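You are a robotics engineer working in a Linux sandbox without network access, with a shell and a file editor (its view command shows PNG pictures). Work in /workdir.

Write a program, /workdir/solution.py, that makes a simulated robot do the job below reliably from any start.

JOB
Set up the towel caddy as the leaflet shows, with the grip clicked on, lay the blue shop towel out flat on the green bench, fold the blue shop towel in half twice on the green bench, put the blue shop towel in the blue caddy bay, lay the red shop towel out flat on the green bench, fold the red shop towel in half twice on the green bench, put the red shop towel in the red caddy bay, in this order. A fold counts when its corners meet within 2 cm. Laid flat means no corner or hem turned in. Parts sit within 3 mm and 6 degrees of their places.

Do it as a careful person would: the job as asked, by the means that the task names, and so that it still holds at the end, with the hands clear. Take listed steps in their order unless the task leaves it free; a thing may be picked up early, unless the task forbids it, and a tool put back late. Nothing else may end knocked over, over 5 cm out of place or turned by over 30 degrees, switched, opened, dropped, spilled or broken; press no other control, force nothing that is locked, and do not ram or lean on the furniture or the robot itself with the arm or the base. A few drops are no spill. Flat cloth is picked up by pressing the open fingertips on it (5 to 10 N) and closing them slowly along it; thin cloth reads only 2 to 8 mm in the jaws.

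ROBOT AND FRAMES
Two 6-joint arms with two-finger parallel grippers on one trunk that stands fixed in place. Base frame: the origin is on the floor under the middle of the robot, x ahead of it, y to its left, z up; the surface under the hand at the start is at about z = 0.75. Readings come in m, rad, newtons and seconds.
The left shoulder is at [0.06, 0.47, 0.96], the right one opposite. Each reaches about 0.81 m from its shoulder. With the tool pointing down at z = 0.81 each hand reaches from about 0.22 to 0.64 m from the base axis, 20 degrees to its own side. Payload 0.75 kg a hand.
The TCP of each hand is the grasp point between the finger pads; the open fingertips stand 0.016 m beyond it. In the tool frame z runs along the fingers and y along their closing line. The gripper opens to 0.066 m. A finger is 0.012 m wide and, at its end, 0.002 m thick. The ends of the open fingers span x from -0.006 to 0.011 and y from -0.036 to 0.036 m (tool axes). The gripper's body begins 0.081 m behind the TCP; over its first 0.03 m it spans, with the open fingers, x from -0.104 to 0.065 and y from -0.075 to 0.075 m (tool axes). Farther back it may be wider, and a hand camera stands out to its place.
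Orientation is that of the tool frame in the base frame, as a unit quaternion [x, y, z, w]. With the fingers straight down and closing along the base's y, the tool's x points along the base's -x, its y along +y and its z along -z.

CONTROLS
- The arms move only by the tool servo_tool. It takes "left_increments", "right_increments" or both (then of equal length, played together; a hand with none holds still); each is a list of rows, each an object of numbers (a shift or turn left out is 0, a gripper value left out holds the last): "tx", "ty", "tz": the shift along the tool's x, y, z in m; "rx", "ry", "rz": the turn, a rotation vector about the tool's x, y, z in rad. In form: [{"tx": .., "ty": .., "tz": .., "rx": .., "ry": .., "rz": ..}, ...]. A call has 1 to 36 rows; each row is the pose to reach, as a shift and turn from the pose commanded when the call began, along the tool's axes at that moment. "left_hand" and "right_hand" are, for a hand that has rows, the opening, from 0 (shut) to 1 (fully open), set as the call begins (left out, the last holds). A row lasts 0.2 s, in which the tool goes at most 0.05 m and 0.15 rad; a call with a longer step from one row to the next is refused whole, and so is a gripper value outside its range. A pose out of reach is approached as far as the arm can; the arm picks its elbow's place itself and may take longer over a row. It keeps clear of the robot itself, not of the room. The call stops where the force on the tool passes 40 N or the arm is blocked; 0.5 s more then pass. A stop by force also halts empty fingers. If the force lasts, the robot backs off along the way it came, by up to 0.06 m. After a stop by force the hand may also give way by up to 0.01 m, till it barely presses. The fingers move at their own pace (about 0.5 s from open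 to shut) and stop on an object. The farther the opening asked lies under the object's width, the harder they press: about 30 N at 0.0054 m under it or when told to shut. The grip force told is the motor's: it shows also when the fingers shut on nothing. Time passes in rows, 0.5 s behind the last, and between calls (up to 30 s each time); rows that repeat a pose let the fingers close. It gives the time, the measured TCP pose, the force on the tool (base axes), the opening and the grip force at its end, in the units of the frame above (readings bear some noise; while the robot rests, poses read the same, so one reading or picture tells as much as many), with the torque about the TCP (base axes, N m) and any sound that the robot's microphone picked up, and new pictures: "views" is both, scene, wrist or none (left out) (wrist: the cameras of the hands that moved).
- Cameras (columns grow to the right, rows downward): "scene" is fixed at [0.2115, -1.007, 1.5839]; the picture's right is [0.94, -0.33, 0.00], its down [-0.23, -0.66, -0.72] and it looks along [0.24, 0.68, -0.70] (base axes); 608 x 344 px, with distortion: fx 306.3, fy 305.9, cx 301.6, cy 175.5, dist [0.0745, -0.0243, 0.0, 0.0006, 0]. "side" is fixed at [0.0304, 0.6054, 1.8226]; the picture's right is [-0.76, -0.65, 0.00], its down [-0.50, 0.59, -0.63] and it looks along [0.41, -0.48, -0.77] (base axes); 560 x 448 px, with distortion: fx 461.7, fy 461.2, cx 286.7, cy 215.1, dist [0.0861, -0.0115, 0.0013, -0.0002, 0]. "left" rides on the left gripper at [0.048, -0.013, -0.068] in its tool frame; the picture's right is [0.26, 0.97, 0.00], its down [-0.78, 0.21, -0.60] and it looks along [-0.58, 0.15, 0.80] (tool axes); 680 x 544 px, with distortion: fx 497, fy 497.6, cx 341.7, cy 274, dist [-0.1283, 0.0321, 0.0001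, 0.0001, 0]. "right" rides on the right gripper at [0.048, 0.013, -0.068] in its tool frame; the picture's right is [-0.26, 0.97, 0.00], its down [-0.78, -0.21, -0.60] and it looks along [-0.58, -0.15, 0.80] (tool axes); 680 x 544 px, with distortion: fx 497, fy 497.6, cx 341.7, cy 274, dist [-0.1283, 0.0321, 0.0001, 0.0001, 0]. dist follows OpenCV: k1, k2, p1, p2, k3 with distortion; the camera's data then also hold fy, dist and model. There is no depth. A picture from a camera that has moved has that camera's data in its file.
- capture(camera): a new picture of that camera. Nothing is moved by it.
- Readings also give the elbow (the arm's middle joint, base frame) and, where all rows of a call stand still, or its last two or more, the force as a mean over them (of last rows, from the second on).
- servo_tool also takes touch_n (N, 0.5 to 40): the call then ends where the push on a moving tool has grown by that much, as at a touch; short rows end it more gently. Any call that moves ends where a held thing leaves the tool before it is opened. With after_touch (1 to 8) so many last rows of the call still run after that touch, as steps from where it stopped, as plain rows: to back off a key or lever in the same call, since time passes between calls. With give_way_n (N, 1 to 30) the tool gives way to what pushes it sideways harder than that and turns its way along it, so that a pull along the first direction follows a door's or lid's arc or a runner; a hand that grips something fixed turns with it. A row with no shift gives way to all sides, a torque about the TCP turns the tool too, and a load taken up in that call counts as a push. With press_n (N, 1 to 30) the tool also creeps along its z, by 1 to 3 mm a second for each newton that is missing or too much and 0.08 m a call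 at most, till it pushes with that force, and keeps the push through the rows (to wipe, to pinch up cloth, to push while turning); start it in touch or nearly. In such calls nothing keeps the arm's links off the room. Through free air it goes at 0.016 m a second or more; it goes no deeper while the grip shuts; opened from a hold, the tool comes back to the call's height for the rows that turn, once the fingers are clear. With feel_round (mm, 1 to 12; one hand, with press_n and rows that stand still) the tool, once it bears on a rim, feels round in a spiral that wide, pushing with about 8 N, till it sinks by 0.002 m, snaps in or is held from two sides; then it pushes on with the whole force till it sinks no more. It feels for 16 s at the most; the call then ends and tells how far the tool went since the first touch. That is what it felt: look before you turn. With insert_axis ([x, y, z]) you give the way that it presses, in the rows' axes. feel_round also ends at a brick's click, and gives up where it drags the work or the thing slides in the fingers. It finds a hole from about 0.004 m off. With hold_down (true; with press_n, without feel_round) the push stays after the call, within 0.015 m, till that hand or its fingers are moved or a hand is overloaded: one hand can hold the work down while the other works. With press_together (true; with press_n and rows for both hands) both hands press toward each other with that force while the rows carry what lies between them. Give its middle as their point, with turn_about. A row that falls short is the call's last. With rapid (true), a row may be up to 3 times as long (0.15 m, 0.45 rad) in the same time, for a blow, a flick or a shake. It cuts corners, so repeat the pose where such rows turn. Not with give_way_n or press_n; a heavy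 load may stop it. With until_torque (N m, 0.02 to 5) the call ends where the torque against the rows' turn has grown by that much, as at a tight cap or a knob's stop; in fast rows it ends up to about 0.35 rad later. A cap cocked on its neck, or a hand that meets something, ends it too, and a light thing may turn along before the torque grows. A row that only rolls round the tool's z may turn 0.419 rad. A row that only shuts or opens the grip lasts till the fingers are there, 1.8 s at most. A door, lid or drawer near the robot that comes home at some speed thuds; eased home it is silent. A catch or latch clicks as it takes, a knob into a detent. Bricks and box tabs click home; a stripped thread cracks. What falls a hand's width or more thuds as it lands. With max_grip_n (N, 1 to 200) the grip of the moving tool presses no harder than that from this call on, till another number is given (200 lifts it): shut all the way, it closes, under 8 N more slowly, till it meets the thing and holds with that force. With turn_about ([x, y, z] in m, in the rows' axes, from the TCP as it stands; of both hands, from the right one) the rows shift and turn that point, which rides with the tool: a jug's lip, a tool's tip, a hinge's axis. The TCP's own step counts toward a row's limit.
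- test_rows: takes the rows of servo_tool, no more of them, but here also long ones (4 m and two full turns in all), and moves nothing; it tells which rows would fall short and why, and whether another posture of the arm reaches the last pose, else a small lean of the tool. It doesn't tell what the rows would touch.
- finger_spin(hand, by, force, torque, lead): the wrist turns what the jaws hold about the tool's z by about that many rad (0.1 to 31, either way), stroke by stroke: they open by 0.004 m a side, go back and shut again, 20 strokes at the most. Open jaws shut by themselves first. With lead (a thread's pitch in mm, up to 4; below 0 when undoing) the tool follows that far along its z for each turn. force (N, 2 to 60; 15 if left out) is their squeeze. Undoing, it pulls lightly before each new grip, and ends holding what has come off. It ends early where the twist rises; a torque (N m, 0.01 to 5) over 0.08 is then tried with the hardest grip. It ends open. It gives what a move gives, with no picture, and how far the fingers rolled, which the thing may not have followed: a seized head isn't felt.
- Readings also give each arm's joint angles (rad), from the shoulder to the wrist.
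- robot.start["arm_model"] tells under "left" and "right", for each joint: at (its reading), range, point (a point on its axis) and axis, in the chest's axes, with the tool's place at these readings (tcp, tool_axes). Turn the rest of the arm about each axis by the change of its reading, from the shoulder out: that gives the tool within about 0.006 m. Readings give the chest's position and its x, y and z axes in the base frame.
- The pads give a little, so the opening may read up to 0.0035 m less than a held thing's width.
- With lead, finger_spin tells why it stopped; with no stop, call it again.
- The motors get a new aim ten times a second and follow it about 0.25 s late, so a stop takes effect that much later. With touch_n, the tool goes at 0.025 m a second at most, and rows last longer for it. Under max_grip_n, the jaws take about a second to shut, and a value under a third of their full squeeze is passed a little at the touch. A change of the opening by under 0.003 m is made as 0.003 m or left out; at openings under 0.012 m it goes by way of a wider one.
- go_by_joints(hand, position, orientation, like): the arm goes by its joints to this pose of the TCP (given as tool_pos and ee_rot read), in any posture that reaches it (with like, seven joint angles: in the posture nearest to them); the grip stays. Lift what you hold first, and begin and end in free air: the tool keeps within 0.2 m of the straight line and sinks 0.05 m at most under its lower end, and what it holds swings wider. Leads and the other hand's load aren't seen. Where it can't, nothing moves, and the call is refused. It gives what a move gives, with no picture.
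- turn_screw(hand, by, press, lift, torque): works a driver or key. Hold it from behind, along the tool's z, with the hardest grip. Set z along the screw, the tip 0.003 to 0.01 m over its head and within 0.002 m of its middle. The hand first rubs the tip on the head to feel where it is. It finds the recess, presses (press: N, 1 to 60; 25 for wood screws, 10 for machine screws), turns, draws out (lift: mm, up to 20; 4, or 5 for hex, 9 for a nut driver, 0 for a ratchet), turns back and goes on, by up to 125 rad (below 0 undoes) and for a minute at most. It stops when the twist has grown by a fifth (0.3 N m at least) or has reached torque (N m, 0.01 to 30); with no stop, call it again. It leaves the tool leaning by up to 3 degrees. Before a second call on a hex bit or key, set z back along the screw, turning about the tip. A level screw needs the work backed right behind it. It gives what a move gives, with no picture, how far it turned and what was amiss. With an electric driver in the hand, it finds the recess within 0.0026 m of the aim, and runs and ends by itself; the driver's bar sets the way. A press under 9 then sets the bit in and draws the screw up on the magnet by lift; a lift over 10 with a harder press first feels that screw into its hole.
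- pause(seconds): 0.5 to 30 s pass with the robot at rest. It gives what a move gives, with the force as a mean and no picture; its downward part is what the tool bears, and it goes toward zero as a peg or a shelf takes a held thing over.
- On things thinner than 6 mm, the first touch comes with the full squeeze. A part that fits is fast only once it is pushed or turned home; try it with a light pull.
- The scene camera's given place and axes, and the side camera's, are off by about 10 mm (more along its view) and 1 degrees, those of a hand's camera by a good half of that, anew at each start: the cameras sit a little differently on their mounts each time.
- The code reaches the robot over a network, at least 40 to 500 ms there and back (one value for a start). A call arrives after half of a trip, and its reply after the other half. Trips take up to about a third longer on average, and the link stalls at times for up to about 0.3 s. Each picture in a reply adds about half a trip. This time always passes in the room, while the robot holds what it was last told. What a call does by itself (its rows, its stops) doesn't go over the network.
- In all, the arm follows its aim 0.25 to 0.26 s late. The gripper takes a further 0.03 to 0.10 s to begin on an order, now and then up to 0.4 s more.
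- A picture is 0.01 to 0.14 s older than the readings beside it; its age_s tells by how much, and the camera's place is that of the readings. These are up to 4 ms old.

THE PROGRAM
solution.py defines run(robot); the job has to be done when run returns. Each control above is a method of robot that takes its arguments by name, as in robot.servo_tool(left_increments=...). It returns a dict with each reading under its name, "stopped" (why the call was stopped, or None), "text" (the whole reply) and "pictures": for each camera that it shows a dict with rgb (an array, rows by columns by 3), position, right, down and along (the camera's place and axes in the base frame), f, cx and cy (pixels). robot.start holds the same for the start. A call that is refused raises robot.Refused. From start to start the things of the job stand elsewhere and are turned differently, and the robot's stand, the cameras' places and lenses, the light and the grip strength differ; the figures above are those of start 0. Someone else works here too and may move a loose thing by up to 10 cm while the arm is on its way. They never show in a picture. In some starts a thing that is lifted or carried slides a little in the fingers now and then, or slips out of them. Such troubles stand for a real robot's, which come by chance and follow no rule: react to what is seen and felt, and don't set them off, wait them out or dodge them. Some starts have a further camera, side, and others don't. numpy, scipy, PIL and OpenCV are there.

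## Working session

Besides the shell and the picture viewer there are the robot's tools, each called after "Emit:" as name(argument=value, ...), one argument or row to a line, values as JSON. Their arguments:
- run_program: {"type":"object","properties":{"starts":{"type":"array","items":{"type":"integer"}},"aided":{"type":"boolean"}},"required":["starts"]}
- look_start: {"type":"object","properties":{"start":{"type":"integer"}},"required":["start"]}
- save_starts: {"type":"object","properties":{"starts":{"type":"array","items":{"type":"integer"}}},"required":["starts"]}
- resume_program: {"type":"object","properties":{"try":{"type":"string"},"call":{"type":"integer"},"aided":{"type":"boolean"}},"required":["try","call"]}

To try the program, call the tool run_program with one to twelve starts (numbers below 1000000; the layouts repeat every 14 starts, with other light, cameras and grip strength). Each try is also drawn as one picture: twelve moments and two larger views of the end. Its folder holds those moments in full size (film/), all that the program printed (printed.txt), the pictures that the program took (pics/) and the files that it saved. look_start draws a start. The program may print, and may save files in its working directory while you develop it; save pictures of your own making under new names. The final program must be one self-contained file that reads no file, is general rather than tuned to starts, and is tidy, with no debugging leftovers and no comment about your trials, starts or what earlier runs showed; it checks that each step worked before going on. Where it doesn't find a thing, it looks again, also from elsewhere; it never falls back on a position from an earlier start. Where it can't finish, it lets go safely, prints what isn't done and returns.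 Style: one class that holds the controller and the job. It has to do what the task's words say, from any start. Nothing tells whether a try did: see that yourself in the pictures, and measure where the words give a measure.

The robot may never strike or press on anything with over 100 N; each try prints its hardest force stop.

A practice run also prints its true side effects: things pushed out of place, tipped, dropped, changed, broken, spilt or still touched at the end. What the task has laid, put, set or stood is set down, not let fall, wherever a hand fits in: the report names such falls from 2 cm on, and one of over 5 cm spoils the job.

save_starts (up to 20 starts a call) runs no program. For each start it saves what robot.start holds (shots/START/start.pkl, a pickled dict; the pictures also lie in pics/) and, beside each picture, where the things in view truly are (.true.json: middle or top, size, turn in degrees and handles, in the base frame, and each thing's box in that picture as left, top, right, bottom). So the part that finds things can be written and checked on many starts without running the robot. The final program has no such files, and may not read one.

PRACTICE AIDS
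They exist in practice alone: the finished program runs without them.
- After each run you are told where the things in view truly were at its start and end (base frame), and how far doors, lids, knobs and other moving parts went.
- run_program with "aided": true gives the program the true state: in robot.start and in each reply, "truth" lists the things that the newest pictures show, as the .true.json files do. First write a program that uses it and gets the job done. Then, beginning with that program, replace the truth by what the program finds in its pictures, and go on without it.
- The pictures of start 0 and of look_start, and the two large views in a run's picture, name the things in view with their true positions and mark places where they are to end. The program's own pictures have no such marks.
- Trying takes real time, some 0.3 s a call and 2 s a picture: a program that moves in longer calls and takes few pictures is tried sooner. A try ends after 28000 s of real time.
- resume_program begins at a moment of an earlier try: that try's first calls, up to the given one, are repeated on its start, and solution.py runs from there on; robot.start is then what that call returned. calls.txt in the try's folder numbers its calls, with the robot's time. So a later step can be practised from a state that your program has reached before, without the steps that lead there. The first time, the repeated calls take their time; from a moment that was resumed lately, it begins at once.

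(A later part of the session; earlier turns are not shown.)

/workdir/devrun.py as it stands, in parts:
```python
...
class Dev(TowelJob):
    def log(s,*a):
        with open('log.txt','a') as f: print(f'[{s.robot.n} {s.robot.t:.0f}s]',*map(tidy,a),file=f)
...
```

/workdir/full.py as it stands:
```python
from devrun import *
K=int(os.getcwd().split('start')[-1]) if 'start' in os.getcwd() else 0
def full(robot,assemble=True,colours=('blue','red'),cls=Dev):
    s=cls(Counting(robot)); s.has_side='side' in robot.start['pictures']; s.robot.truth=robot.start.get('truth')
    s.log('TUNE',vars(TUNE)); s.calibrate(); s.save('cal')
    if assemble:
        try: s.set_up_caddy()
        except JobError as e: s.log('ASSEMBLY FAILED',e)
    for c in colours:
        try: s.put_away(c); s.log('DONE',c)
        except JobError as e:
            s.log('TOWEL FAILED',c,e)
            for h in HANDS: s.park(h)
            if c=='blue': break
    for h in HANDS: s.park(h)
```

```bash
cd /workdir && diff src_072/p7_towel.py src/p7_towel.py | head -220; diff src_072/p0_head.py src/p0_head.py; cat exp9.py; cat an9.py
```

```text
136,138c136,141
<         """Pinches up so many plies at each grip. Tells whether every hand holds them and no more."""
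<         poses, hands = {hand: self.grip_pose(grip, tilt=LEVEL * (plies == 2)) for hand, grip in grips.items()}, list(grips)
<         if not self.approach(towel, poses, (TUNE.seed[0] if plies == 2 else bite) / JAW):
---
>         """Pinches up so many plies at each grip; a hand that gets nothing tries again a little farther in.
> 
>         Tells whether every hand holds them and no more.
>         """
>         poses = {hand: self.grip_pose(grip, tilt=LEVEL * (plies == 2)) for hand, grip in grips.items()}
>         if not self.approach(towel, poses, bite / JAW):
140,146c143,159
<         if plies == 2:
<             self.crease(poses, bite)
<         self.touch_down(poses, 10 if plies == 2 else 7)
<         if self.hold(hands, 2, grip=dict.fromkeys(hands, 0.0), max_grip_n=30):
<             self.hold(hands, 2, grip=dict.fromkeys(hands, 0.0))
<         self.log("pinched", [(gap(poses[hand], self.pose(hand))[:3] * 1000, self.width(hand), grips[hand].pitch) for hand in grips])
<         return all(self.holds_cloth(hand) and (self.width(hand) < 0.005 or plies > 1) for hand in hands)
---
>         for attempt in range(3):
>             if attempt:
>                 self.move({hand: raised(pose, 0.02) for hand, pose in poses.items()}, 0.1)
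>                 self.hold(list(poses), grip=dict.fromkeys(poses, bite / JAW))
>             self.touch_down(poses, 10 if plies == 2 else 7)
>             self.mark("down")
>             if self.hold(list(poses), 2, grip=dict.fromkeys(poses, 0.0), max_grip_n=30):
>                 self.hold(list(poses), 2, grip=dict.fromkeys(poses, 0.0))
>             self.log("pinched", [(gap(poses[hand], self.pose(hand))[:3] * 1000, self.width(hand), grips[hand].pitch) for hand in poses])
>             poses = {hand: (pose[0] + 0.003 * (grips[hand].along + grips[hand].inward), pose[1])
>                      for hand, pose in poses.items() if not self.holds_cloth(hand)}
>             if not poses:
>                 return plies > 1 or max(map(self.width, grips)) < 0.005
>         return False
> 
>     def crease(self, towel, grips):
>         """Nips a crease across the strip, step by step from its spine to its hems, so that both plies rise as one.
148,149c161,166
<     def crease(self, poses, opening):
<         """Nips a ridge into the strip under both hands, so that its two plies rise as one in the pinch that follows."""
---
>         Returns it as it then lies.
>         """
>         spine, hem = grips["left"], grips["right"]
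>         plans = [self.plan_grips({"right": (point, hem.along, hem.inward)}, 0.3)
>                  for point in np.linspace(spine.point, hem.point, TUNE.nips)]
>         poses = [self.grip_pose(plan["right"], tilt=LEVEL) for plan in plans if plan]
151,165c168,196
<         if TUNE.pin:
<             self.hold(["left"], 1, grip={"left": 0.0})
<             self.touch_down(poses, TUNE.nip)
<             self.hold(["right"], 2, grip={"right": narrow}, max_grip_n=30)
<             self.mark("seed")
<             self.follow({"left": [raised(poses["left"], z) for z in (0, 0.006, 0.016, 0.02)]})
<             self.hold(["left"], 1, grip={"left": wide})
<             self.touch_down({"left": poses["left"]}, 10)
<             self.hold(["left"], 2, grip={"left": narrow})
<         else:
<             self.touch_down(poses, TUNE.nip)
<             self.hold(HANDS, 2, grip=dict.fromkeys(HANDS, narrow), max_grip_n=30)
<             self.mark("seed")
<         self.follow({hand: [raised(pose, z) for z in (0, 0, 0.002, 0.008, 0.016, 0.02)] for hand, pose in poses.items()})
<         self.hold(HANDS, 1, grip=dict.fromkeys(HANDS, opening / JAW))
---
>         if self.approach(towel, {"right": poses[0]}, wide):
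>             for pose in poses:
>                 self.touch_down({"right": pose}, TUNE.nip)
>                 self.hold(["right"], 2, grip={"right": narrow}, max_grip_n=30)
>                 if pose is poses[-1]: self.mark("seed")
>                 if not narrow:
>                     self.follow({"right": [raised(pose, z) for z in (0, 0.002, 0.003)]})
>                     self.hold(["right"], 1, grip={"right": 0.25})
>                 self.follow({"right": [raised(pose, z) for z in (0.003 * (not narrow), 0.003, 0.008, 0.016, 0.02)]})
>                 self.hold(["right"], grip={"right": wide})
>             self.move({"right": raised(poses[-1], 0.08)}, grip={"right": 1.0})
>         return self.find_towel(towel.colour, towel.centre)
> 
>     def grips_across(self, towel, folds, way):
>         """Grips for both hands on the line that halves the towel, or None."""
>         (far_right, far_left, near_left, near_right), _ = self.square_of(towel, SIDE / (folds + 1))
>         spots = []
>         for side, far, near in ((-1, far_left, near_left), (1, far_right, near_right)):
>             ahead = unit(far - near)
>             inward = side * np.cross(UP, ahead)
>             spot = (far + near) / 2 + 0.03 * inward
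>             before, behind, beside = (self.span_of(towel, spot, axis) for axis in (ahead, -ahead, -inward))
>             creased = -way * (2 * TUNE.shift if folds else np.clip(SIDE - before - behind, 0, 0.008))
>             spots.append(spot + (before - behind + creased) / 2 * ahead + (TUNE.insets[folds] - beside) * inward)
>             self.log("spans", before * 1000, behind * 1000, beside * 1000, spots[-1] * 1000)
>         left, right = spots
>         along = unit(right - left)
>         ahead = np.cross(UP, along)
>         return self.plan_grips({"left": (left, along, ahead), "right": (right, -along, ahead)}, 0.35)
296c327
<     def offer_hem(self, towel, boldness):
---
>     def offer_hem(self, towel, boldness, way):
304d334
<         way = 0
323c353
<     def spread(self, towel, boldness):
---
>     def spread(self, towel, boldness, favoured=0):
330c360
<             (towel, grips, way), plies = self.offer_hem(towel, boldness), 1
---
>             (towel, grips, way), plies = self.offer_hem(towel, boldness, favoured), 1
417,418c447
<         (far_right, far_left, near_left, near_right), angle = self.square_of(towel, SIDE / (folds + 1))
<         way, spots = TUNE.way if folds else -np.sign(self.laid[0]), []
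---
>         angle, way = self.square_of(towel, SIDE / (folds + 1))[1], 1 if folds else -np.sign(self.laid[0])
421,432c450
<         for side, far, near in ((-1, far_left, near_left), (1, far_right, near_right)):
<             ahead = unit(far - near)
<             inward = side * np.cross(UP, ahead)
<             spot = (far + near) / 2 + 0.03 * inward
<             before, behind, beside = (self.span_of(towel, spot, axis) for axis in (ahead, -ahead, -inward))
<             creased = -way * (2 * TUNE.shift if folds else np.clip(SIDE - before - behind, 0, 0.008))
<             spots.append(spot + (before - behind + creased) / 2 * ahead + (TUNE.insets[folds] - beside) * inward)
<             self.log("spans", before * 1000, behind * 1000, beside * 1000, spots[-1] * 1000)
<         left, right = spots
<         along = unit(right - left)
<         ahead = np.cross(UP, along)
<         grips = self.plan_grips({"left": (left, along, ahead), "right": (right, -along, ahead)}, 0.35)
---
>         grips = self.grips_across(towel, folds, way)
435c453,459
<         middle, length, place = (left + right) / 2, SIDE / 2 - 0.014 * (folds + 1), towel.centre
---
>         if folds:
>             towel = self.crease(towel, grips)
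>             grips = self.grips_across(towel, folds, way)
>             if not grips:
>                 return towel
>         middle, along = (grips["left"].point + grips["right"].point) / 2, grips["left"].along
>         length, place = SIDE / 2 - 0.014 * (folds + 1), towel.centre
461a486,506
>     def is_trim(self, towel):
>         """Whether no ply sticks out of the twice folded towel."""
>         quad = self.quad_of(towel)
>         return quad.sides.max() + quad.curls.max() + quad.bends.max() < SIDE / 2 + 0.024
> 
>     def unfold(self, towel):
>         """Takes a badly folded towel by the top of its open end, lays it out as a strip and turns the strip's hem
>         away from the robot. Returns it as it then lies."""
>         _, _, left, right = self.square_of(towel, SIDE / 2)[0]
>         along = unit(right - left)
>         ahead = np.cross(UP, along)
>         grips = self.plan_grips({"left": (left + 0.02 * along + 0.03 * ahead, along, ahead),
>                                  "right": (right - 0.02 * along + 0.03 * ahead, -along, ahead)}, 0.35)
>         if not grips:
>             return towel
>         if self.pinch(towel, grips, 0.032, 4):
>             self.lay_out(grips, -1)
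>         self.let_go(HANDS)
>         towel = self.find_towel(towel.colour, WORK)
>         return self.slide_towel(towel, towel.centre, WORK, np.pi / 2)
> 
471c516,517
<         point = towel.centre + (TUNE.scoop - self.span_of(towel, towel.centre, -inward)) * inward
---
>         point = towel.centre - TUNE.aside * np.cross(inward, UP)
>         point += (TUNE.scoop - self.span_of(towel, point, -inward)) * inward
481,482c527,529
<                 route = [compose(self.caddy, fingertips_at((LABELS[towel.colour], v, z), hand_down(0.0))) for v, z in STOWS[TUNE.stow]]
<                 self.carry({"right": route[:3]}, 0.07)
---
>                 route = [compose(self.caddy, fingertips_at((LABELS[towel.colour] - TUNE.aside, v, z), hand_down(0.0, 0.0, lean)))
>                          for v, z, lean in STOWS[TUNE.stow]]
>                 self.carry({"right": route[:4]}, 0.07)
484c531
<                 self.carry({"right": route[3:]}, 0.07)
---
>                 self.carry({"right": route[4:]}, 0.07)
504c551
<         towel, folds, tries, neat = self.find_towel(colour), None, 0, False
---
>         towel, folds, tries, neat, redone = self.find_towel(colour), None, 0, False, 0
506,507c553,560
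<             seen = self.folds_of(towel)
<             if folds is not None and seen not in (folds, folds + 1) and not TUNE.redo and folds:
---
>             seen, favoured = self.folds_of(towel), 0
>             packed = folds in (1, 2) and towel.area < 0.4 * SIDE ** 2
>             if packed and folds == 1 and redone < TUNE.redo and (seen != 2 or not self.is_trim(towel) or TUNE.force_redo):
>                 self.log("REDO", seen, self.is_trim(towel))
>                 towel, seen, favoured, redone, tries = self.unfold(towel), None, 1, redone + 1, 0
>             elif packed and TUNE.until > 2 and np.abs(self.quad_of(towel).sides - SIDE / 2).max() < 0.03:
>                 seen = 2
>             elif folds and seen not in (folds, folds + 1):
517c570
<                     towel = self.spread(towel, 0.3 * max(0, tries - 5))
---
>                     towel = self.spread(towel, 0.3 * max(0, tries - 5), favoured)
90c90
< TUNE = SimpleNamespace(bites=(0.040, 0.055), seed=(0.035, 0.017), pin=False, nip=10, stow=0, insets=(0.020, 0.020), way=1, lean=1.0, shift=0.0,
---
> TUNE = SimpleNamespace(bites=(0.040, 0.055), seed=(0.035, 0.016), nips=5, nip=12, aside=0.0, stow=1, force_redo=False, insets=(0.020, 0.020), way=1, lean=1.0, shift=0.0,
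97,98c97,102
< STOWS = [[(0.185, 0.03), (0.15, 0.058), (0.10, 0.064), (0.06, 0.058), (0.025, 0.042), (-0.003, 0.024), (-0.026, 0.013)],
<          [(0.185, 0.03), (0.15, 0.065), (0.105, 0.088), (0.06, 0.092), (0.02, 0.075), (-0.008, 0.045), (-0.028, 0.013)]]
---
> STOWS = [[],
>          [(0.185, 0.03, 0), (0.15, 0.065, 0), (0.105, 0.088, 0), (0.06, 0.092, 0), (0.02, 0.075, 0), (-0.008, 0.045, 0), (-0.028, 0.013, 0)],
>          [(0.185, 0.03, 0), (0.16, 0.085, 0.15), (0.125, 0.14, 0.3), (0.07, 0.158, 0.3), (0.056, 0.115, 0.3), (0.03, 0.092, 0.3),
>           (0.003, 0.065, 0.25), (-0.016, 0.038, 0.12), (-0.028, 0.013, 0)],
>          [(0.185, 0.03, 0), (0.155, 0.08, 0.3), (0.115, 0.125, 0.6), (0.055, 0.135, 0.7), (0.035, 0.10, 0.7), (0.01, 0.072, 0.55),
>           (-0.012, 0.042, 0.3), (-0.028, 0.013, 0)]]
from exp6 import *
class Exp9(Dev):
    variants=None
    def snap(s,tag):
        p=s.robot.capture(camera='right')['pictures']['right']['rgb']; cv2.imwrite(f'w_{s.colour}_{s.colour[0]}{tag}_r.png',np.ascontiguousarray(p[::-1,::-1,::-1]))
    second=False
    def pinch(s,towel,grips,bite,plies=1):
        s.second=plies==2; return super().pinch(towel,grips,bite,plies)
    def mark(s,part):
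        if isinstance(part,str) and part in ('seed','down'):
            if part=='seed' or s.second: s.snap(part)
        else: super().mark(part)
    def truth(s,tag):
        if tag=='hanging' or tag in ('pinched','plumb') and not s.second: return
        if tag=='pinched': s.snap(tag)
        else: super().truth(tag)
    def put_away(s,c):
        v=s.variants(c); vars(TUNE).update(v); s.log('VARIANT',c,v); return super().put_away(c)
# one line per towel: variant, passes, fold 1 gap, plumb, fold 2, stow
import sys,glob,re,numpy as np
f=lambda a:str(np.round(a).astype(int).tolist()).replace(' ','')
def arr(l,tag): return np.array(eval('[['+l.split(tag)[1].split('[[',1)[1].lstrip('[').split(']]')[0]+']]'),float)
mx=lambda C:round(max(np.linalg.norm(a-b) for a in C for b in C))
for d in sorted(glob.glob(f'runs/{sys.argv[1]}*')):
    T=open(d+'/log.txt').read(); k=d[14:]
    for l in T.split('\n'):
        if 'FAILED' in l or 'TROUBLE' in l or 'Error' in l: print(k,'  !',l[:110])
    for part in T.split('VARIANT')[1:]:
        L=part.split('\n'); v=re.sub("[{}' :]",'',L[0]); out=[k,v,'st',''.join(x.split()[-1][0] for x in L if 'STATE' in x)]
        I=[i for i,l in enumerate(L) if 'TRUE plumb' in l and [x for x in L[:i] if 'STATE' in x][-1].endswith(' 1')]
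        if I:
            i=I[-1]; A=arr([x for x in L[:i] if 'SEEN' in x][-1],'TRUE'); P=arr(L[i],'plumb'); S=[arr(x,'TRUE') for x in L[i:] if 'SEEN' in x and 'TRUE [[' in x]
            o=np.argsort(-A[:,0]); BO,LI=sorted(o[:2],key=lambda k:-A[k,2]); TO,UI=sorted(o[2:],key=lambda k:-A[k,2]); K=[LI,UI,TO]
            def rel(C,e): e=np.array(e,float); n=np.cross([0,0,1],e); return f((C[K]-C[BO])@e)+f((C[K]-C[BO])@n)+'z'+f(C[[BO]+K,2])+' =%d'%mx(C)
            out+=['f1',mx(A[[BO,LI]]),mx(A[[UI,TO]]),'plumb',f(P[[BO]+K,2]),'F2',rel(S[0],[-1,0,0])]
            if S[-1][:,1].mean()<-230: out+=['BAY',rel(S[-1],[0,1,0])]
        print(*out)
```

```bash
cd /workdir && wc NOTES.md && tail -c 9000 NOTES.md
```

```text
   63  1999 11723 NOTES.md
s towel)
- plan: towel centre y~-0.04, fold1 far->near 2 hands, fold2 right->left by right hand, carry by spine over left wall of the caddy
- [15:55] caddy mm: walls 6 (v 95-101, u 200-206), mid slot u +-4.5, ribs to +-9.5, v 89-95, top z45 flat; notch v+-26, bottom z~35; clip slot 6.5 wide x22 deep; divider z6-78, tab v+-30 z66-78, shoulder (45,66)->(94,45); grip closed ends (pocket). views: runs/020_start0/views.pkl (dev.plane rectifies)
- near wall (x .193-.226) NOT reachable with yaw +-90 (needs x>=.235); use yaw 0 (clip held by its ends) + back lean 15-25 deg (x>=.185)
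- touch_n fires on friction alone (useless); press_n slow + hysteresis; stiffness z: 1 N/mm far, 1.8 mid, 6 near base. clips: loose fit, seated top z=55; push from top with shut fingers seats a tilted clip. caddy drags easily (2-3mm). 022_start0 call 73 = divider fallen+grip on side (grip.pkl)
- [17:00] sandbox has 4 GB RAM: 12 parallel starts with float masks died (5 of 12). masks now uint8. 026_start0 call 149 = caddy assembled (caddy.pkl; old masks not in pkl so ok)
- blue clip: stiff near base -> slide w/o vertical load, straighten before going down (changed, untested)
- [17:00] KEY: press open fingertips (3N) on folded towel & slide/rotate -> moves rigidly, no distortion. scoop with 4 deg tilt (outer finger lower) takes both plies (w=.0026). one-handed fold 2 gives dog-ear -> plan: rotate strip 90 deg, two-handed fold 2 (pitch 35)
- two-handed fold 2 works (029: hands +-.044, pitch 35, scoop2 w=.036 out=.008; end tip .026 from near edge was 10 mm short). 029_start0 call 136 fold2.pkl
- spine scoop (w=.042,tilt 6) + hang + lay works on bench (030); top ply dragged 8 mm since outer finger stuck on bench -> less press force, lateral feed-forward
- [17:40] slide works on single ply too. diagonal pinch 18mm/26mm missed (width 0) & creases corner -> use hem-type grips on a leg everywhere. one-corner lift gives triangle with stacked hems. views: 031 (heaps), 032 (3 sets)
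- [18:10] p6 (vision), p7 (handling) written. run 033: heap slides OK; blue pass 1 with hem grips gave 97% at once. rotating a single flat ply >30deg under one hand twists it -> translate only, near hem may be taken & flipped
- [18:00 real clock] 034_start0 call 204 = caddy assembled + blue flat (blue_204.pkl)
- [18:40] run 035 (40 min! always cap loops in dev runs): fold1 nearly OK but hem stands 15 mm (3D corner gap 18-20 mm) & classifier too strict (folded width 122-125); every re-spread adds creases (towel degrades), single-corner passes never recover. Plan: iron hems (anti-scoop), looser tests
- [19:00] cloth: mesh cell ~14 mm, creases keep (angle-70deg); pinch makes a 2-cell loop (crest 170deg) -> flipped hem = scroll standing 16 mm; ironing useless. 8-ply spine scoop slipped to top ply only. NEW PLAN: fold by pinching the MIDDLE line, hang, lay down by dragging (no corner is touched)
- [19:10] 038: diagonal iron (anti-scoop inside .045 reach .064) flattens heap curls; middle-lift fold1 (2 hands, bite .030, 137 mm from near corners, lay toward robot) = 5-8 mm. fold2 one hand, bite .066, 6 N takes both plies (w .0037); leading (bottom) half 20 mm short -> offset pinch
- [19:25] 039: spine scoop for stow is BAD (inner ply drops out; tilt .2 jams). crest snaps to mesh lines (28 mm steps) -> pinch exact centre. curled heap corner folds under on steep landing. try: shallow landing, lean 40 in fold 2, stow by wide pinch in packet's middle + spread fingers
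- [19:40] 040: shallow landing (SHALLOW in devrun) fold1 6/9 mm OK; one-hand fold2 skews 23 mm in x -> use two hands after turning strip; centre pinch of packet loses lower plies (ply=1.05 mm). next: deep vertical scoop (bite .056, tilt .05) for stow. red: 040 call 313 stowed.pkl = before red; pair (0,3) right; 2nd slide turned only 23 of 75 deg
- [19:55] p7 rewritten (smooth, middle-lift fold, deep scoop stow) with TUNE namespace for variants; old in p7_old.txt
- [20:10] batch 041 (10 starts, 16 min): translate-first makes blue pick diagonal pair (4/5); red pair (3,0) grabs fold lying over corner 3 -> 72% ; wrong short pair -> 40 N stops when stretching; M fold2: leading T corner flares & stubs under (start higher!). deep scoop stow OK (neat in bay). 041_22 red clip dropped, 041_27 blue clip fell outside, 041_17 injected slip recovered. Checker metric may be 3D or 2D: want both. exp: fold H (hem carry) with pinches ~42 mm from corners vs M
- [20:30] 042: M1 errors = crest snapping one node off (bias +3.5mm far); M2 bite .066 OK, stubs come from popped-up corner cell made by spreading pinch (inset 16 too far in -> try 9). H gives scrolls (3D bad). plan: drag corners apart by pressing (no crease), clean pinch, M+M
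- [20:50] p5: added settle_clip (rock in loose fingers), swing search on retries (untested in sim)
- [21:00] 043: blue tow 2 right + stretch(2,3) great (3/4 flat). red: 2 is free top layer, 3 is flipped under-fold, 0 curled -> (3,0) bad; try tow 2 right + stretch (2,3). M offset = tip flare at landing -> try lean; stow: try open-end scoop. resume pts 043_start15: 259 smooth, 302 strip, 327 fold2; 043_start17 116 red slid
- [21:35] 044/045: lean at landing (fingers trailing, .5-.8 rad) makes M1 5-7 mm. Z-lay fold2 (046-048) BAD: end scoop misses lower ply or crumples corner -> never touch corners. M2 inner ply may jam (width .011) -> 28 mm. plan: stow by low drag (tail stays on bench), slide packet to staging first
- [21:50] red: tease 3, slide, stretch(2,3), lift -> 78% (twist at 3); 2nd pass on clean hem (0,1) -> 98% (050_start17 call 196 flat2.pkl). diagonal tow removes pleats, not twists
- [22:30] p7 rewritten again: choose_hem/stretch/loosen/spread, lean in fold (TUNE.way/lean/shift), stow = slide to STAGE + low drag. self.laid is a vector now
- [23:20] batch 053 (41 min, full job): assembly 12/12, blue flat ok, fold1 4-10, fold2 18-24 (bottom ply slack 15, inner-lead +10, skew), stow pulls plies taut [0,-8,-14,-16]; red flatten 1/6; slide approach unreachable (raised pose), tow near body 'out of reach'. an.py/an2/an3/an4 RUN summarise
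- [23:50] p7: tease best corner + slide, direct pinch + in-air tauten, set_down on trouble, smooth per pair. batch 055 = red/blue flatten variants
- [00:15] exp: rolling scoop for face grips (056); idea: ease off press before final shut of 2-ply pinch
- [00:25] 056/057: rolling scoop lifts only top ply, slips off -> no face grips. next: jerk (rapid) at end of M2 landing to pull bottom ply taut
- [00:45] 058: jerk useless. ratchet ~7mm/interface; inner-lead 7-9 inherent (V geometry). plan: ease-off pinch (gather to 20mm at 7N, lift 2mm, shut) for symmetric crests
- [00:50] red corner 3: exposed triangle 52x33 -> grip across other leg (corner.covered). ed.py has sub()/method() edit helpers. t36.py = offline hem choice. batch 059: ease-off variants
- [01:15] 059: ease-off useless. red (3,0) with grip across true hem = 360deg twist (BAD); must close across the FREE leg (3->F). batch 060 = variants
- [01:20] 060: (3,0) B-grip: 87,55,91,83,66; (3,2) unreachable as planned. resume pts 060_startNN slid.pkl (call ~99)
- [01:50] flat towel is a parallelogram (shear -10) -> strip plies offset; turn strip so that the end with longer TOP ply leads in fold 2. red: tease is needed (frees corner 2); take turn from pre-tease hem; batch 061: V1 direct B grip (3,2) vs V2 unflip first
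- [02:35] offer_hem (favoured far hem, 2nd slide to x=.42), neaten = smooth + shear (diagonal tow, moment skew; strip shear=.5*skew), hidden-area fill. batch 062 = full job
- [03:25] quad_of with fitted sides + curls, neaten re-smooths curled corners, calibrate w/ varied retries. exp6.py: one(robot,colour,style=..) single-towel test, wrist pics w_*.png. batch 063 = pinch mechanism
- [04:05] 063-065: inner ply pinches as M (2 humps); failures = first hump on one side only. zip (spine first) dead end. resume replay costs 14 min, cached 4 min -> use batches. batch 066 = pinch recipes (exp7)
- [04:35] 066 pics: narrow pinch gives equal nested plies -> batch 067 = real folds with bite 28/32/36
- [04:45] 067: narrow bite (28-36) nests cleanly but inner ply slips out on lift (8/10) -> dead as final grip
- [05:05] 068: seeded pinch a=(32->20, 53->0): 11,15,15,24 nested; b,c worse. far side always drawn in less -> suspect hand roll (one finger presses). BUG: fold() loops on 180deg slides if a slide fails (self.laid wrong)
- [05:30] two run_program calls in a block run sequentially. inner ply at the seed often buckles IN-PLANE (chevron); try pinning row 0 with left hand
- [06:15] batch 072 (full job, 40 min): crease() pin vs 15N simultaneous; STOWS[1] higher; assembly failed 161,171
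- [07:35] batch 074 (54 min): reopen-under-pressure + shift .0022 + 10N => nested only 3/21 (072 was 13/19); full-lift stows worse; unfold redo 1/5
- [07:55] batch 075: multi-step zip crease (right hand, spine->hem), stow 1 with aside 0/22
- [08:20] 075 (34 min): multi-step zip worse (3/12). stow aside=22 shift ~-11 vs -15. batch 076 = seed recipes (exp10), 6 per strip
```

```bash
cd /workdir && cat src/p1_init.py src/p2_motion.py
```

```text
def project(view, camera, points):
    """Pixels of points, for the view's lens at this camera pose."""
    local = (np.reshape(points, (-1, 3)) - camera[0]) @ camera[1]
    x, y = local[:, :2].T / np.maximum(local[:, 2], 1e-3)
    r2 = np.minimum(x * x + y * y, 2.0)
    k1, k2, p1, p2 = view.dist[:4]
    radial = 1 + k1 * r2 + k2 * r2 * r2
    bent = np.c_[x * radial + 2 * p1 * x * y + p2 * (r2 + 2 * x * x),
                 y * radial + p1 * (r2 + 2 * y * y) + 2 * p2 * x * y]
    return bent * view.lens.diagonal()[:2] + view.lens[:2, 2]


def rays(view, pixels):
    """World directions of pixels."""
    flat = cv2.undistortPoints(np.reshape(pixels, (-1, 1, 2)).astype(float), view.lens, view.dist)[:, 0]
    return np.c_[flat, np.ones(len(flat))] @ view.camera[1].T


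def on_level(view, pixels, height):
    """Where pixels lie if they are at this height over the bench."""
    way = rays(view, pixels)
    return view.camera[0] + way * ((BENCH_Z + height - view.camera[0][2]) / way[:, 2:])


def sample(image, pixels):
    """The values of an image or a mask at pixels (a two-dimensional array of them), zero outside."""
    pixels = pixels.astype(np.float32)
    values = cv2.remap(image, pixels[..., 0], pixels[..., 1], cv2.INTER_LINEAR, borderValue=0)
    return values / np.float32(255 if image.ndim == 2 else 1)


def grid(low, high, step, height=0.0):
    """Points over the bench: rows run along x, columns along y."""
    x, y = np.meshgrid(np.arange(low[0], high[0], step), np.arange(low[1], high[1], step), indexing="ij")
    return np.dstack([x, y, np.full_like(x, BENCH_Z + height)])


def pixels_of(view, points):
    """The pixels of a grid of world points; those behind the camera lie far outside."""
    pixels = project(view, view.camera, points).reshape(*points.shape[:-1], 2)
    local = (points - view.camera[0]) @ view.camera[1]
    pixels[np.linalg.norm(local[..., :2], axis=-1) > 1.3 * local[..., 2]] = -100
    return pixels


def largest_contour(mask):
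    contours = cv2.findContours(mask, cv2.RETR_EXTERNAL, cv2.CHAIN_APPROX_NONE)[0]
    return max(contours, key=cv2.contourArea, default=np.zeros((1, 1, 2), np.int32))


def chroma(rgb, blur=0.8):
    """Log red/green, log blue/green and brightness."""
    image = cv2.GaussianBlur(rgb.astype(np.float32), (0, 0), blur) + 2
    return np.log(image[..., 0] / image[..., 1]), np.log(image[..., 2] / image[..., 1]), image.max(2)


def edge(start, end, outward, inside, outside, spacing=0.004):
    """A straight edge of a model, between two kinds of colour."""
    start, end = np.array(start, float), np.array(end, float)
    length = np.linalg.norm(end - start)
    along = np.linspace(0.0015, length - 0.0015, max(3, int(length / spacing)))
    return SimpleNamespace(points=start + along[:, None] * unit(end - start), tangent=unit(end - start),
                           outward=np.array(outward, float), inside=inside, outside=outside)


class TowelJob:
    """The controller of both arms and the job they do."""

    def __init__(self, robot):
        self.robot = robot
        self.state = robot.start
        self.arms = {hand: self.make_arm(hand) for hand in HANDS}
        for hand, arm in self.arms.items():
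            picture = robot.start["pictures"][hand]
            arm.command = arm.goal = self.read_pose(hand)
            arm.mount = arm.read_mount = compose(invert(arm.goal), self.read_camera(picture))
            arm.gains = self.white_balance(picture["rgb"])
        self.caddy = self.held = None
        self.laid = heading(0.0)         # toward the edge by which the towel was last laid down
        self.chance = np.random.default_rng(0)

    # ------------------------------------------------------------------ kinematics

    def make_arm(self, hand):
        start = self.robot.start
        model = start["arm_model"][hand]
        chest, axes = np.array(start["chest position"]), np.array(start["chest axes"]).T
        limits = np.array(model["range"])[JOINTS]
        tool = Rotation.from_matrix(axes @ np.array(model["tool_axes"]).T).as_matrix()
        return SimpleNamespace(
            home=np.array(model["at"])[JOINTS], low=limits[:, 0], high=limits[:, 1],
            points=chest + np.array(model["point"])[JOINTS] @ axes.T,
            axes=unit(np.array(model["axis"])[JOINTS] @ axes.T),
            tool=(chest + axes @ np.array(model["tcp"]), tool),
            offset=np.zeros(6), base=(np.zeros(3), np.eye(3)), way=np.zeros(6), opening=1.0, lost=True)

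    def forward(self, hand, q):
        """The tool's pose and Jacobian at these joint angles."""
        arm = self.arms[hand]
        (shift, rotation), axes, points = arm.base, [], []
        for axis, point, angle in zip(arm.axes, arm.points, q - arm.home):
            axes.append(rotation @ axis)
            points.append(rotation @ point + shift)
            rotation = rotation @ turn(axis * angle)
            shift = points[-1] - rotation @ point
        pose = compose((shift, rotation), arm.tool)
        axes = np.array(axes)
        return pose, np.vstack([np.cross(axes, pose[0] - np.array(points)).T, axes.T])

    def inverse(self, hand, pose, seed):
        """Joint angles near the seed for this pose, and how far they miss it."""
        q = np.array(seed, float)
        for _ in range(40):
            now, jacobian = self.forward(hand, q)
            miss = gap(now, pose)
            if np.abs(miss).max() < 1e-5:
                break
            step = np.linalg.solve(jacobian.T @ jacobian + 1e-5 * np.eye(6), jacobian.T @ miss)
            q += step * min(1.0, 0.4 / np.abs(step).max())
        return q, np.abs(miss).max()

    def posture(self, hand, pose, margin=0.06):
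        """Elbow-up joint angles for this pose, or None where it is not comfortably in reach."""
        arm = self.arms[hand]
        side = np.sign(arm.axes[0][2])
        wrist = pose[0] - 0.2 * pose[1][:, 2] - arm.points[1]
        if np.linalg.norm(wrist) > 0.6 - margin / 8:
            return None
        azimuth = bearing(wrist)
        roll = wrap(azimuth - bearing(turn([0, 0, -np.pi / 2]) @ pose[1][:, 1]))
        q, miss = self.inverse(hand, pose, [side * azimuth, 0.3, 1.6, 0.0, 1.3, side * roll])
        inside = (q > arm.low + margin).all() and (q < arm.high - margin).all()
        return q if miss < 1e-4 and inside and q[4] > 0.25 else None

    def read_pose(self, hand):
        rotation = Rotation.from_quat(self.state[hand + "_ee_rot"]).as_matrix()
        return compose(self.arms[hand].base, (np.array(self.state[hand + "_tool_pos"]), rotation))

    def joints(self, hand):
        """The true joint angles: the motors' readings plus their calibrated offsets."""
        seed = np.array(self.state[hand + "_joint angles"])[JOINTS]
        return self.inverse(hand, self.read_pose(hand), seed)[0] + self.arms[hand].offset

    def pose(self, hand):
        return self.forward(hand, self.joints(hand))[0]

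    def width(self, hand):
        return self.state[hand + "_gripper_width"]

    # ---------------------------------------------------------------------- motion

    @staticmethod
    def lag(q, way):
        """How far each joint rests from its command after moving that way (sag and friction)."""
        upper, fore, tool = np.sin([q[1] + 0.197, q[1] + q[2], q[1] + q[2] + q[4]])
        rising = [-2.8, -13.8 + 8.9 * upper + 13.5 * fore + 4.9 * tool, -1.0, -2.3, -4.6, -2.9]
        falling = [2.8, 9.5 + 26.4 * upper + 19.2 * fore + 5.1 * tool, 14.5, 2.3, 3.0, 2.9]
        return (np.array(rising) * (1 + way) + np.array(falling) * (1 - way)) / 2000

    def commands(self, hand, path, forces):
        """Poses to command so that the soft arm follows the path and pushes with the forces."""
        arm = self.arms[hand]
        q = anchor = self.joints(hand)
        way, poses = arm.way.copy(), []
        for pose, force in zip(path, forces):
            q, miss = self.inverse(hand, pose, q)
            if miss > 1e-3 or (q < arm.low).any() or (q > arm.high).any():
                raise JobError(f"the {hand} hand cannot reach {np.round(pose[0], 2)}")
            moved = np.abs(q - anchor) > 0.0008
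            way[moved], anchor = np.sign(q - anchor)[moved], np.where(moved, q, anchor)
            bend = self.forward(hand, q)[1][:3].T @ force / STIFFNESS
            poses.append(self.forward(hand, q - arm.offset - self.lag(q, way) + bend)[0])
        return poses, way

    def servo(self, commands, grip=None, **options):
        """Plays commanded poses, as many for each hand. Returns why it stopped early, if it did."""
        queue = [{hand: self.arms[hand].command for hand in commands}]
        for poses in zip(*commands.values()):
            last, row = queue[-1], dict(zip(commands, poses))
            steps = [gap(last[hand], row[hand]) for hand in commands]
            parts = int(max(max(np.linalg.norm(s[:3]) / ROW_SHIFT, np.linalg.norm(s[3:]) / ROW_TURN)
                            for s in steps) / (2.9 if options.get("rapid") else 1)) + 1
            queue += [{hand: blend(last[hand], row[hand], k / parts) for hand in commands}
                      for k in range(1, parts + 1)]
        for first in range(1, len(queue), MAX_ROWS):
            rows, call = queue[first:first + MAX_ROWS], dict(options)
            for hand in commands:
                arm = self.arms[hand]
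                shifts = [compose(invert(arm.command), row[hand]) for row in rows]
                call[hand + "_increments"] = [
                    dict(zip(("tx", "ty", "tz", "rx", "ry", "rz"), map(float, (*p, *turn_of(r)))))
                    for p, r in shifts]
                if grip and hand in grip:
                    call[hand + "_hand"] = arm.opening = float(np.clip(grip[hand], 0, 1))
            self.state = self.robot.servo_tool(**call)
            for hand in commands:
                self.arms[hand].command = rows[-1][hand]
            stopped = self.state["stopped"] or next(
                (news for news in ("out of reach", "commanded pose") if news in self.state["text"]), None)
            if stopped:
                for arm in self.arms.values():
                    arm.lost = True
                return stopped
        return None

    def jump(self, hand, pose, q=None):
        """Goes by the joints through free air; this also makes the commanded pose known again."""
        arm = self.arms[hand]
        q = self.posture(hand, pose, 0.02) if q is None else q
        if q is None:
            raise JobError(f"the {hand} hand cannot reach {np.round(pose[0], 2)}")
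        way = q - self.joints(hand)
        way = np.sign(way) * (np.abs(way) > 0.003)
        motors = q - arm.offset - self.lag(q, way)
        command = self.forward(hand, motors)[0]
        position, rotation = compose(invert(arm.base), command)
        self.state = self.robot.go_by_joints(
            hand=hand, position=position.tolist(), orientation=Rotation.from_matrix(rotation).as_quat().tolist(),
            like=np.insert(motors, 2, 0.0).tolist())
        arm.command, arm.goal, arm.way, arm.lost = command, pose, way, False

    def try_jump(self, hand, pose):
        """Jumps to the pose if there is a way, and tells whether there was."""
        try:
            self.jump(hand, pose)
        except (JobError, self.robot.Refused):
            return False
        return True

    def follow(self, paths, grip=None, forces=None, **options):
        """Follows one pose a row with each hand. Returns why it stopped early, if it did."""
        commands = {}
        for hand, path in paths.items():
            arm = self.arms[hand]
            if arm.lost:
                self.jump(hand, self.pose(hand), self.joints(hand))
            push = (forces or {}).get(hand, np.zeros(3))
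            commands[hand], arm.way = self.commands(hand, path, np.broadcast_to(push, (len(path), 3)))
            arm.goal = path[-1]
        return self.servo(commands, grip, **options)

    def move(self, routes, speed=0.2, rest=0, **options):
        """Eases each hand through its waypoints (poses, or points at the same orientation)."""
        legs = {}
        for hand, route in routes.items():
            legs[hand] = [self.pose(hand)]
            facing = self.arms[hand].goal[1]
            for stop in route if isinstance(route, list) else [route]:
                facing = stop[1] if isinstance(stop, tuple) else facing
                legs[hand].append(stop if isinstance(stop, tuple) else (np.array(stop, float), facing))
        times = np.max([[max(np.linalg.norm(step[:3]) / speed, np.linalg.norm(step[3:]) / 0.62, 0.01)
                         for step in map(gap, leg[:-1], leg[1:])] for leg in legs.values()], axis=0)
        marks = np.r_[0, np.cumsum(times)]
        count = int(np.ceil(marks[-1] / ROW_TIME)) + 1
        pace = np.minimum(1, np.minimum(np.arange(count) + 0.6, np.arange(count, 0, -1) - 0.4))
        places = np.interp(np.cumsum(pace) / pace.sum() * marks[-1], marks, np.arange(len(marks)))
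        paths = {hand: [blend(leg[k], leg[k + 1], place - k)
                        for place in places for k in [min(int(place), len(leg) - 2)]] + [leg[-1]] * rest
                 for hand, leg in legs.items()}
        return self.follow(paths, **options)

    def hold(self, hands, rows=1, **options):
        """Keeps the commanded poses for some rows, as while the fingers move."""
        return self.servo({hand: [self.arms[hand].command] * rows for hand in hands}, **options)
```

```bash
cd /workdir && cat > t50.py <<'E'
import sys,glob,re,numpy as np
f=lambda a:str(np.round(a).astype(int).tolist()).replace(' ','')
def arr(l,tag): return np.array(eval('[['+l.split(tag)[1].split('[[',1)[1].lstrip('[').split(']]')[0]+']]'),float)
for R in sys.argv[1:]:
  for d in sorted(glob.glob(f'runs/{R}*')):
    L=open(d+'/log.txt').read().split('\n')
    for i,l in enumerate(L):
        if 'TRUE pinched' in l and [x for x in L[:i] if 'STATE' in x][-1].endswith(' 1'):
            try:
                A=arr([x for x in L[:i] if 'SEEN' in x][-1],'TRUE'); P=arr(l,'pinched')
            except Exception as e: continue
            o=np.argsort(-A[:,0]); BO,LI=sorted(o[:2],key=lambda k:-A[k,2]); TO,UI=sorted(o[2:],key=lambda k:-A[k,2])
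            D=(P-A)[:,0]
            print(d[5:], 'top far/near',f(D[[BO,TO]]),'low far/near',f(D[[LI,UI]]))
E
python3 t50.py 068 069 070 071 072 074 | head -70; cat exp6.py; sed -n 1,80p devrun.py | head -120
```

```text
068_start137 top far/near [-31,28] low far/near [-30,28]
068_start138 top far/near [-24,32] low far/near [-24,32]
068_start139 top far/near [-24,38] low far/near [-23,34]
068_start140 top far/near [-18,28] low far/near [-17,29]
068_start141 top far/near [-29,32] low far/near [-30,31]
068_start142 top far/near [-25,32] low far/near [-20,32]
068_start143 top far/near [-26,30] low far/near [-16,21]
068_start144 top far/near [-26,33] low far/near [-25,32]
068_start145 top far/near [-28,31] low far/near [-26,31]
068_start146 top far/near [-20,30] low far/near [-20,30]
068_start147 top far/near [-21,29] low far/near [-20,29]
068_start148 top far/near [-27,31] low far/near [-27,36]
069_start149 top far/near [-32,31] low far/near [-32,31]
069_start150 top far/near [-26,29] low far/near [-22,28]
069_start151 top far/near [-27,33] low far/near [-27,26]
069_start152 top far/near [-38,27] low far/near [-38,28]
069_start153 top far/near [-32,32] low far/near [-29,33]
069_start154 top far/near [-26,28] low far/near [-26,30]
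069_start155 top far/near [-31,31] low far/near [-30,31]
069_start156 top far/near [-25,27] low far/near [-22,26]
069_start157 top far/near [-30,34] low far/near [-30,34]
069_start158 top far/near [-22,35] low far/near [-26,31]
069_start159 top far/near [-35,38] low far/near [-36,33]
069_start160 top far/near [-25,32] low far/near [-24,32]
from full import *
import glob
from dev import loadview
RUN=int(os.path.basename(os.getcwd())[:3]) if os.path.basename(os.getcwd())[:3].isdigit() else 0
class Exp6(Dev):
    style='plain'; squeeze=30
    def snap(s,tag,hands=('right',)):
        for h in hands:
            p=s.robot.capture(camera=h)['pictures'][h]['rgb']; cv2.imwrite(f'w_{s.colour}_{tag}_{h[0]}.png',np.ascontiguousarray(p[::-1,::-1,::-1]))
    def truth(s,tag):
        super().truth(tag)
        if s.second and tag in('pinched','plumb','hanging'): s.snap(tag)
    second=False
    def pinch(s,towel,grips,bite,plies=1):
        s.second=plies==2
        if plies!=2 or s.style=='plain': return super().pinch(towel,grips,bite,plies)
        poses, hands = {hand: s.grip_pose(grip) for hand, grip in grips.items()}, list(grips)
        if not s.approach(towel, poses, s.stages[0][0]/66 if s.style=='two' else bite / JAW): return False
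        if s.style=='steps':
            s.touch_down(poses,7); s.snap('66')
            for w in (50,36,24,14):
                s.hold(hands,2,grip=dict.fromkeys(hands,w/66),max_grip_n=30); s.snap(str(w))
            s.hold(hands,2,grip=dict.fromkeys(hands,0.0))
        if s.style=='zip':
            s.move({'right':raised(poses['right'],.03)},grip={'right':.044/JAW})
            s.touch_down({'left':poses['left']},7); s.hold(['left'],2,grip={'left':0.0},max_grip_n=30); s.snap('zip'); Dev.truth(s,'zipped')
            s.touch_down({'right':poses['right']},7); s.snap('44'); s.hold(['right'],2,grip={'right':0.0},max_grip_n=30)
        if s.style=='two':
            for k,(w0,w1,F) in enumerate(s.stages):
                if k:
                    s.follow({h:[raised(poses[h],z) for z in (0,.002,.004)] for h in hands})
                    s.hold(hands,2,grip=dict.fromkeys(hands,w0/66))
                    s.follow({h:[raised(poses[h],z) for z in (.002,0,0,0)] for h in hands},forces=dict.fromkeys(hands,np.outer([0,.4,.8,1],-F*UP)))
                else: s.touch_down(poses,F)
                s.snap(f'a{k}'); s.hold(hands,2,grip=dict.fromkeys(hands,w1/66),max_grip_n=s.squeeze)
                if k<len(s.stages)-1: s.snap(f'b{k}'); Dev.truth(s,'gathered')
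        s.log("pinched", [(gap(poses[hand], s.pose(hand))[:3] * 1000, s.width(hand), grips[hand].pitch) for hand in grips])
        return all(map(s.holds_cloth,hands))
def one(robot,colour,cls=Exp6,**kw):
    s=cls(Counting(robot)); s.has_side='side' in robot.start['pictures']; s.robot.truth=robot.start.get('truth')
    vars(TUNE).update(dict(passes=2,steps=10,until=2,colour=colour),**kw); s.style=kw.get('style','plain'); s.stages=kw.get('stages')
    s.log('TUNE',vars(TUNE)); s.calibrate()
    if colour=='red':
        b=s.find_towel('blue'); s.slide_towel(b,b.centre,at((.30,.40),0),0.0)
    s.put_away(colour)

def again(robot,f,**kw):
    s=Exp6.load(robot,'/workdir/runs/'+f+'.pkl'); s.has_side=any('side' in x for x in os.listdir('/workdir/runs/'+f.split('/')[0]+'/pics'))
    vars(s).update(kw); s.log('TUNE',dict(vars(TUNE),**kw)); c=s.colour
    t=s.outline_towel(c,[loadview(x)[0] for x in sorted(glob.glob('/workdir/runs/'+f.split('/')[0]+'/views/*.pkl')) if int(x[-7:-4])<=s.robot.n][-3:],WORK); s.robot.truth=robot.start.get('truth'); s.seen(t,[]) if 0 else s.log('SEEN','TRUE',(np.array(s.true(c+' shop towel')['own_corners'])*1000-[0,0,750]).round().astype(int)); s.log('STATE',c,1); t=s.fold(t,1); s.log('STATE',c,s.folds_of(t)); return s
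import sys,pickle,time,os; sys.path.insert(0,'/workdir')
from job import *
del run
import job
np.set_printoptions(linewidth=200,suppress=True,precision=4,legacy='1.25')
r=np.radians
SKIP=('left_','right_','chest','time_s','stops so','left joints allow','right joints allow')
class Counting:
    """robot proxy that counts calls"""
    def __init__(s,robot,n=0): s._r=robot; s.n=n; s.start=robot.start; s.Refused=robot.Refused; s.truth=None; s.t=0
    def __getattr__(s,k):
        f=getattr(s._r,k)
        def g(*a,**kw):
            s.n+=1; o=f(*a,**kw)
            if o.get('truth'): s.truth=o['truth']
            s.t=o.get('time_s',s.t)
            odd=[l[:400] for l in o.get('text','').split('\n') if l and not l.startswith(SKIP)]
            if odd and k not in ('capture','test_rows'): print(f'[{s.n}] TEXT',odd,file=open('log.txt','a'))
            return o
        return g
def tidy(x):
    if isinstance(x,np.ndarray): return tidy(x.tolist())
    if isinstance(x,(list,tuple)): return [tidy(y) for y in x]
    if isinstance(x,dict): return {k:tidy(y) for k,y in x.items()}
    if isinstance(x,(float,np.floating)): return float(f'{x:.3g}') if abs(x)<1 and abs(x)>=5e-4 else round(float(x),1)
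    return x
class Dev(TowelJob):
    def log(s,*a):
        with open('log.txt','a') as f: print(f'[{s.robot.n} {s.robot.t:.0f}s]',*map(tidy,a),file=f)
    def save(s,name):
        d={k:v for k,v in s.__dict__.items() if k not in ('robot','state')}
        pickle.dump((d,s.robot.n),open(name+'.pkl','wb')); s.log('saved',name,'call',s.robot.n,time.strftime('%H:%M:%S'))
    @classmethod
    def load(c,robot,f):
        d,n=pickle.load(open(f,'rb')); s=c.__new__(c); s.chance=np.random.default_rng(0); s.__dict__.update(d); s.robot=Counting(robot,n); s.state=robot.start; return s
    def follow(s,paths,*a,**k):
        o=super().follow(paths,*a,**k)
        m={h:gap(p[-1],s.pose(h)) for h,p in paths.items()}
        if o or any(np.abs(x[:3]).max()>.005 for x in m.values()): s.log('MISS',o,{h:(x[:3]*1000).round().tolist() for h,x in m.items()})
        return o
    def rel(s,pose):
        p=compose(invert(s.caddy),pose); return (p[0]*1000).round(1).tolist(),np.degrees(turn_of(p[1])).round(1).tolist()
    def txt(s): return txt(s)
    def seen(s,towel,views):
        t=s.robot.truth and s.true(towel.colour+' shop towel'); q=s.quad_of(towel)
        s.log('SEEN',towel.colour,'area',towel.area/SIDE**2,'sides',(q.sides*1000).round().astype(int),'curl',(q.curls*1000).round().astype(int),'bend',(q.bends*1000).round().astype(int),
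              'TRUE',t and ((np.array(t['own_corners'])*1000-[0,0,750]).round().astype(int),t['lies_open'],t['top_z'],'maxd',round(1000*max(np.linalg.norm(np.subtract(a,b)) for a in t['own_corners'] for b in t['own_corners']))))
        cv2.imwrite(f'o_{s.robot.n:03d}.png',draw_towel(s,towel,views,t)); return towel
    def truth(s,tag):
        if not s.robot.truth: return
        s.robot.capture(camera='side' if s.has_side else 'scene')
        c=getattr(s,'colour','blue'); t=s.true(c+' shop towel')
        if t:
            C=np.array(t['own_corners'])*1000-[0,0,750]
            s.log('TRUE',tag,C.round().astype(int),t['lies_open'],t['top_z'],'maxd',round(max(np.linalg.norm(a-b) for a in C for b in C)))
    has_side=False
    def find_towel(s,c,*a): s.colour=c; return super().find_towel(c,*a)
    def mark(s,part): s.save(getattr(part,'name',part).replace(' ','_'))
    def look(s,hand):
        v=super().look(hand); os.makedirs('views',exist_ok=True)
        pickle.dump((strip(v),s.caddy,getattr(s,'held',None),s.robot.truth),open(f'views/{s.robot.n:03d}.pkl','wb')); return v
    def true(s,name):
        T=s.robot.truth; T=T['things'] if isinstance(T,dict) else T
        for t in T:
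            if t['name']==name: return t
import traceback
def guarded(f):
    def run(robot):
        try: f(robot)
        except Exception:
            open('log.txt','a').write(traceback.format_exc()); print('FAILED see log')
    return run
def tw(s,c='blue',cam='side'):
    o=s.robot.capture(camera=cam); t=s.true(c+' shop towel')
    s.log(c,t and (t['own_corners'],t['lies_open'],t['top_z'])); return t
def tip_pose(point,R,h=0.0):
    return (at(point,h)-R@[0.0039,0,0.0155],R)
def pinch(s,grips,opening=0.5,force=7,**kw):
    s.move({h:(p[0]+0.03*UP,p[1]) for h,p in grips.items()},grip={h:opening for h in grips})
    paths={h:[(p[0]+z*UP,p[1]) for z in (0.018,0.008,0.002,0,0,0,0)] for h,p in grips.items()}Traceback (most recent call last):
  File "/workdir/t50.py", line 6, in <module>
    L=open(d+'/log.txt').read().split('\n')
      ~~~~^^^^^^^^^^^^^^
FileNotFoundError: [Errno 2] No such file or directory: 'runs/070_start0/log.txt'
```

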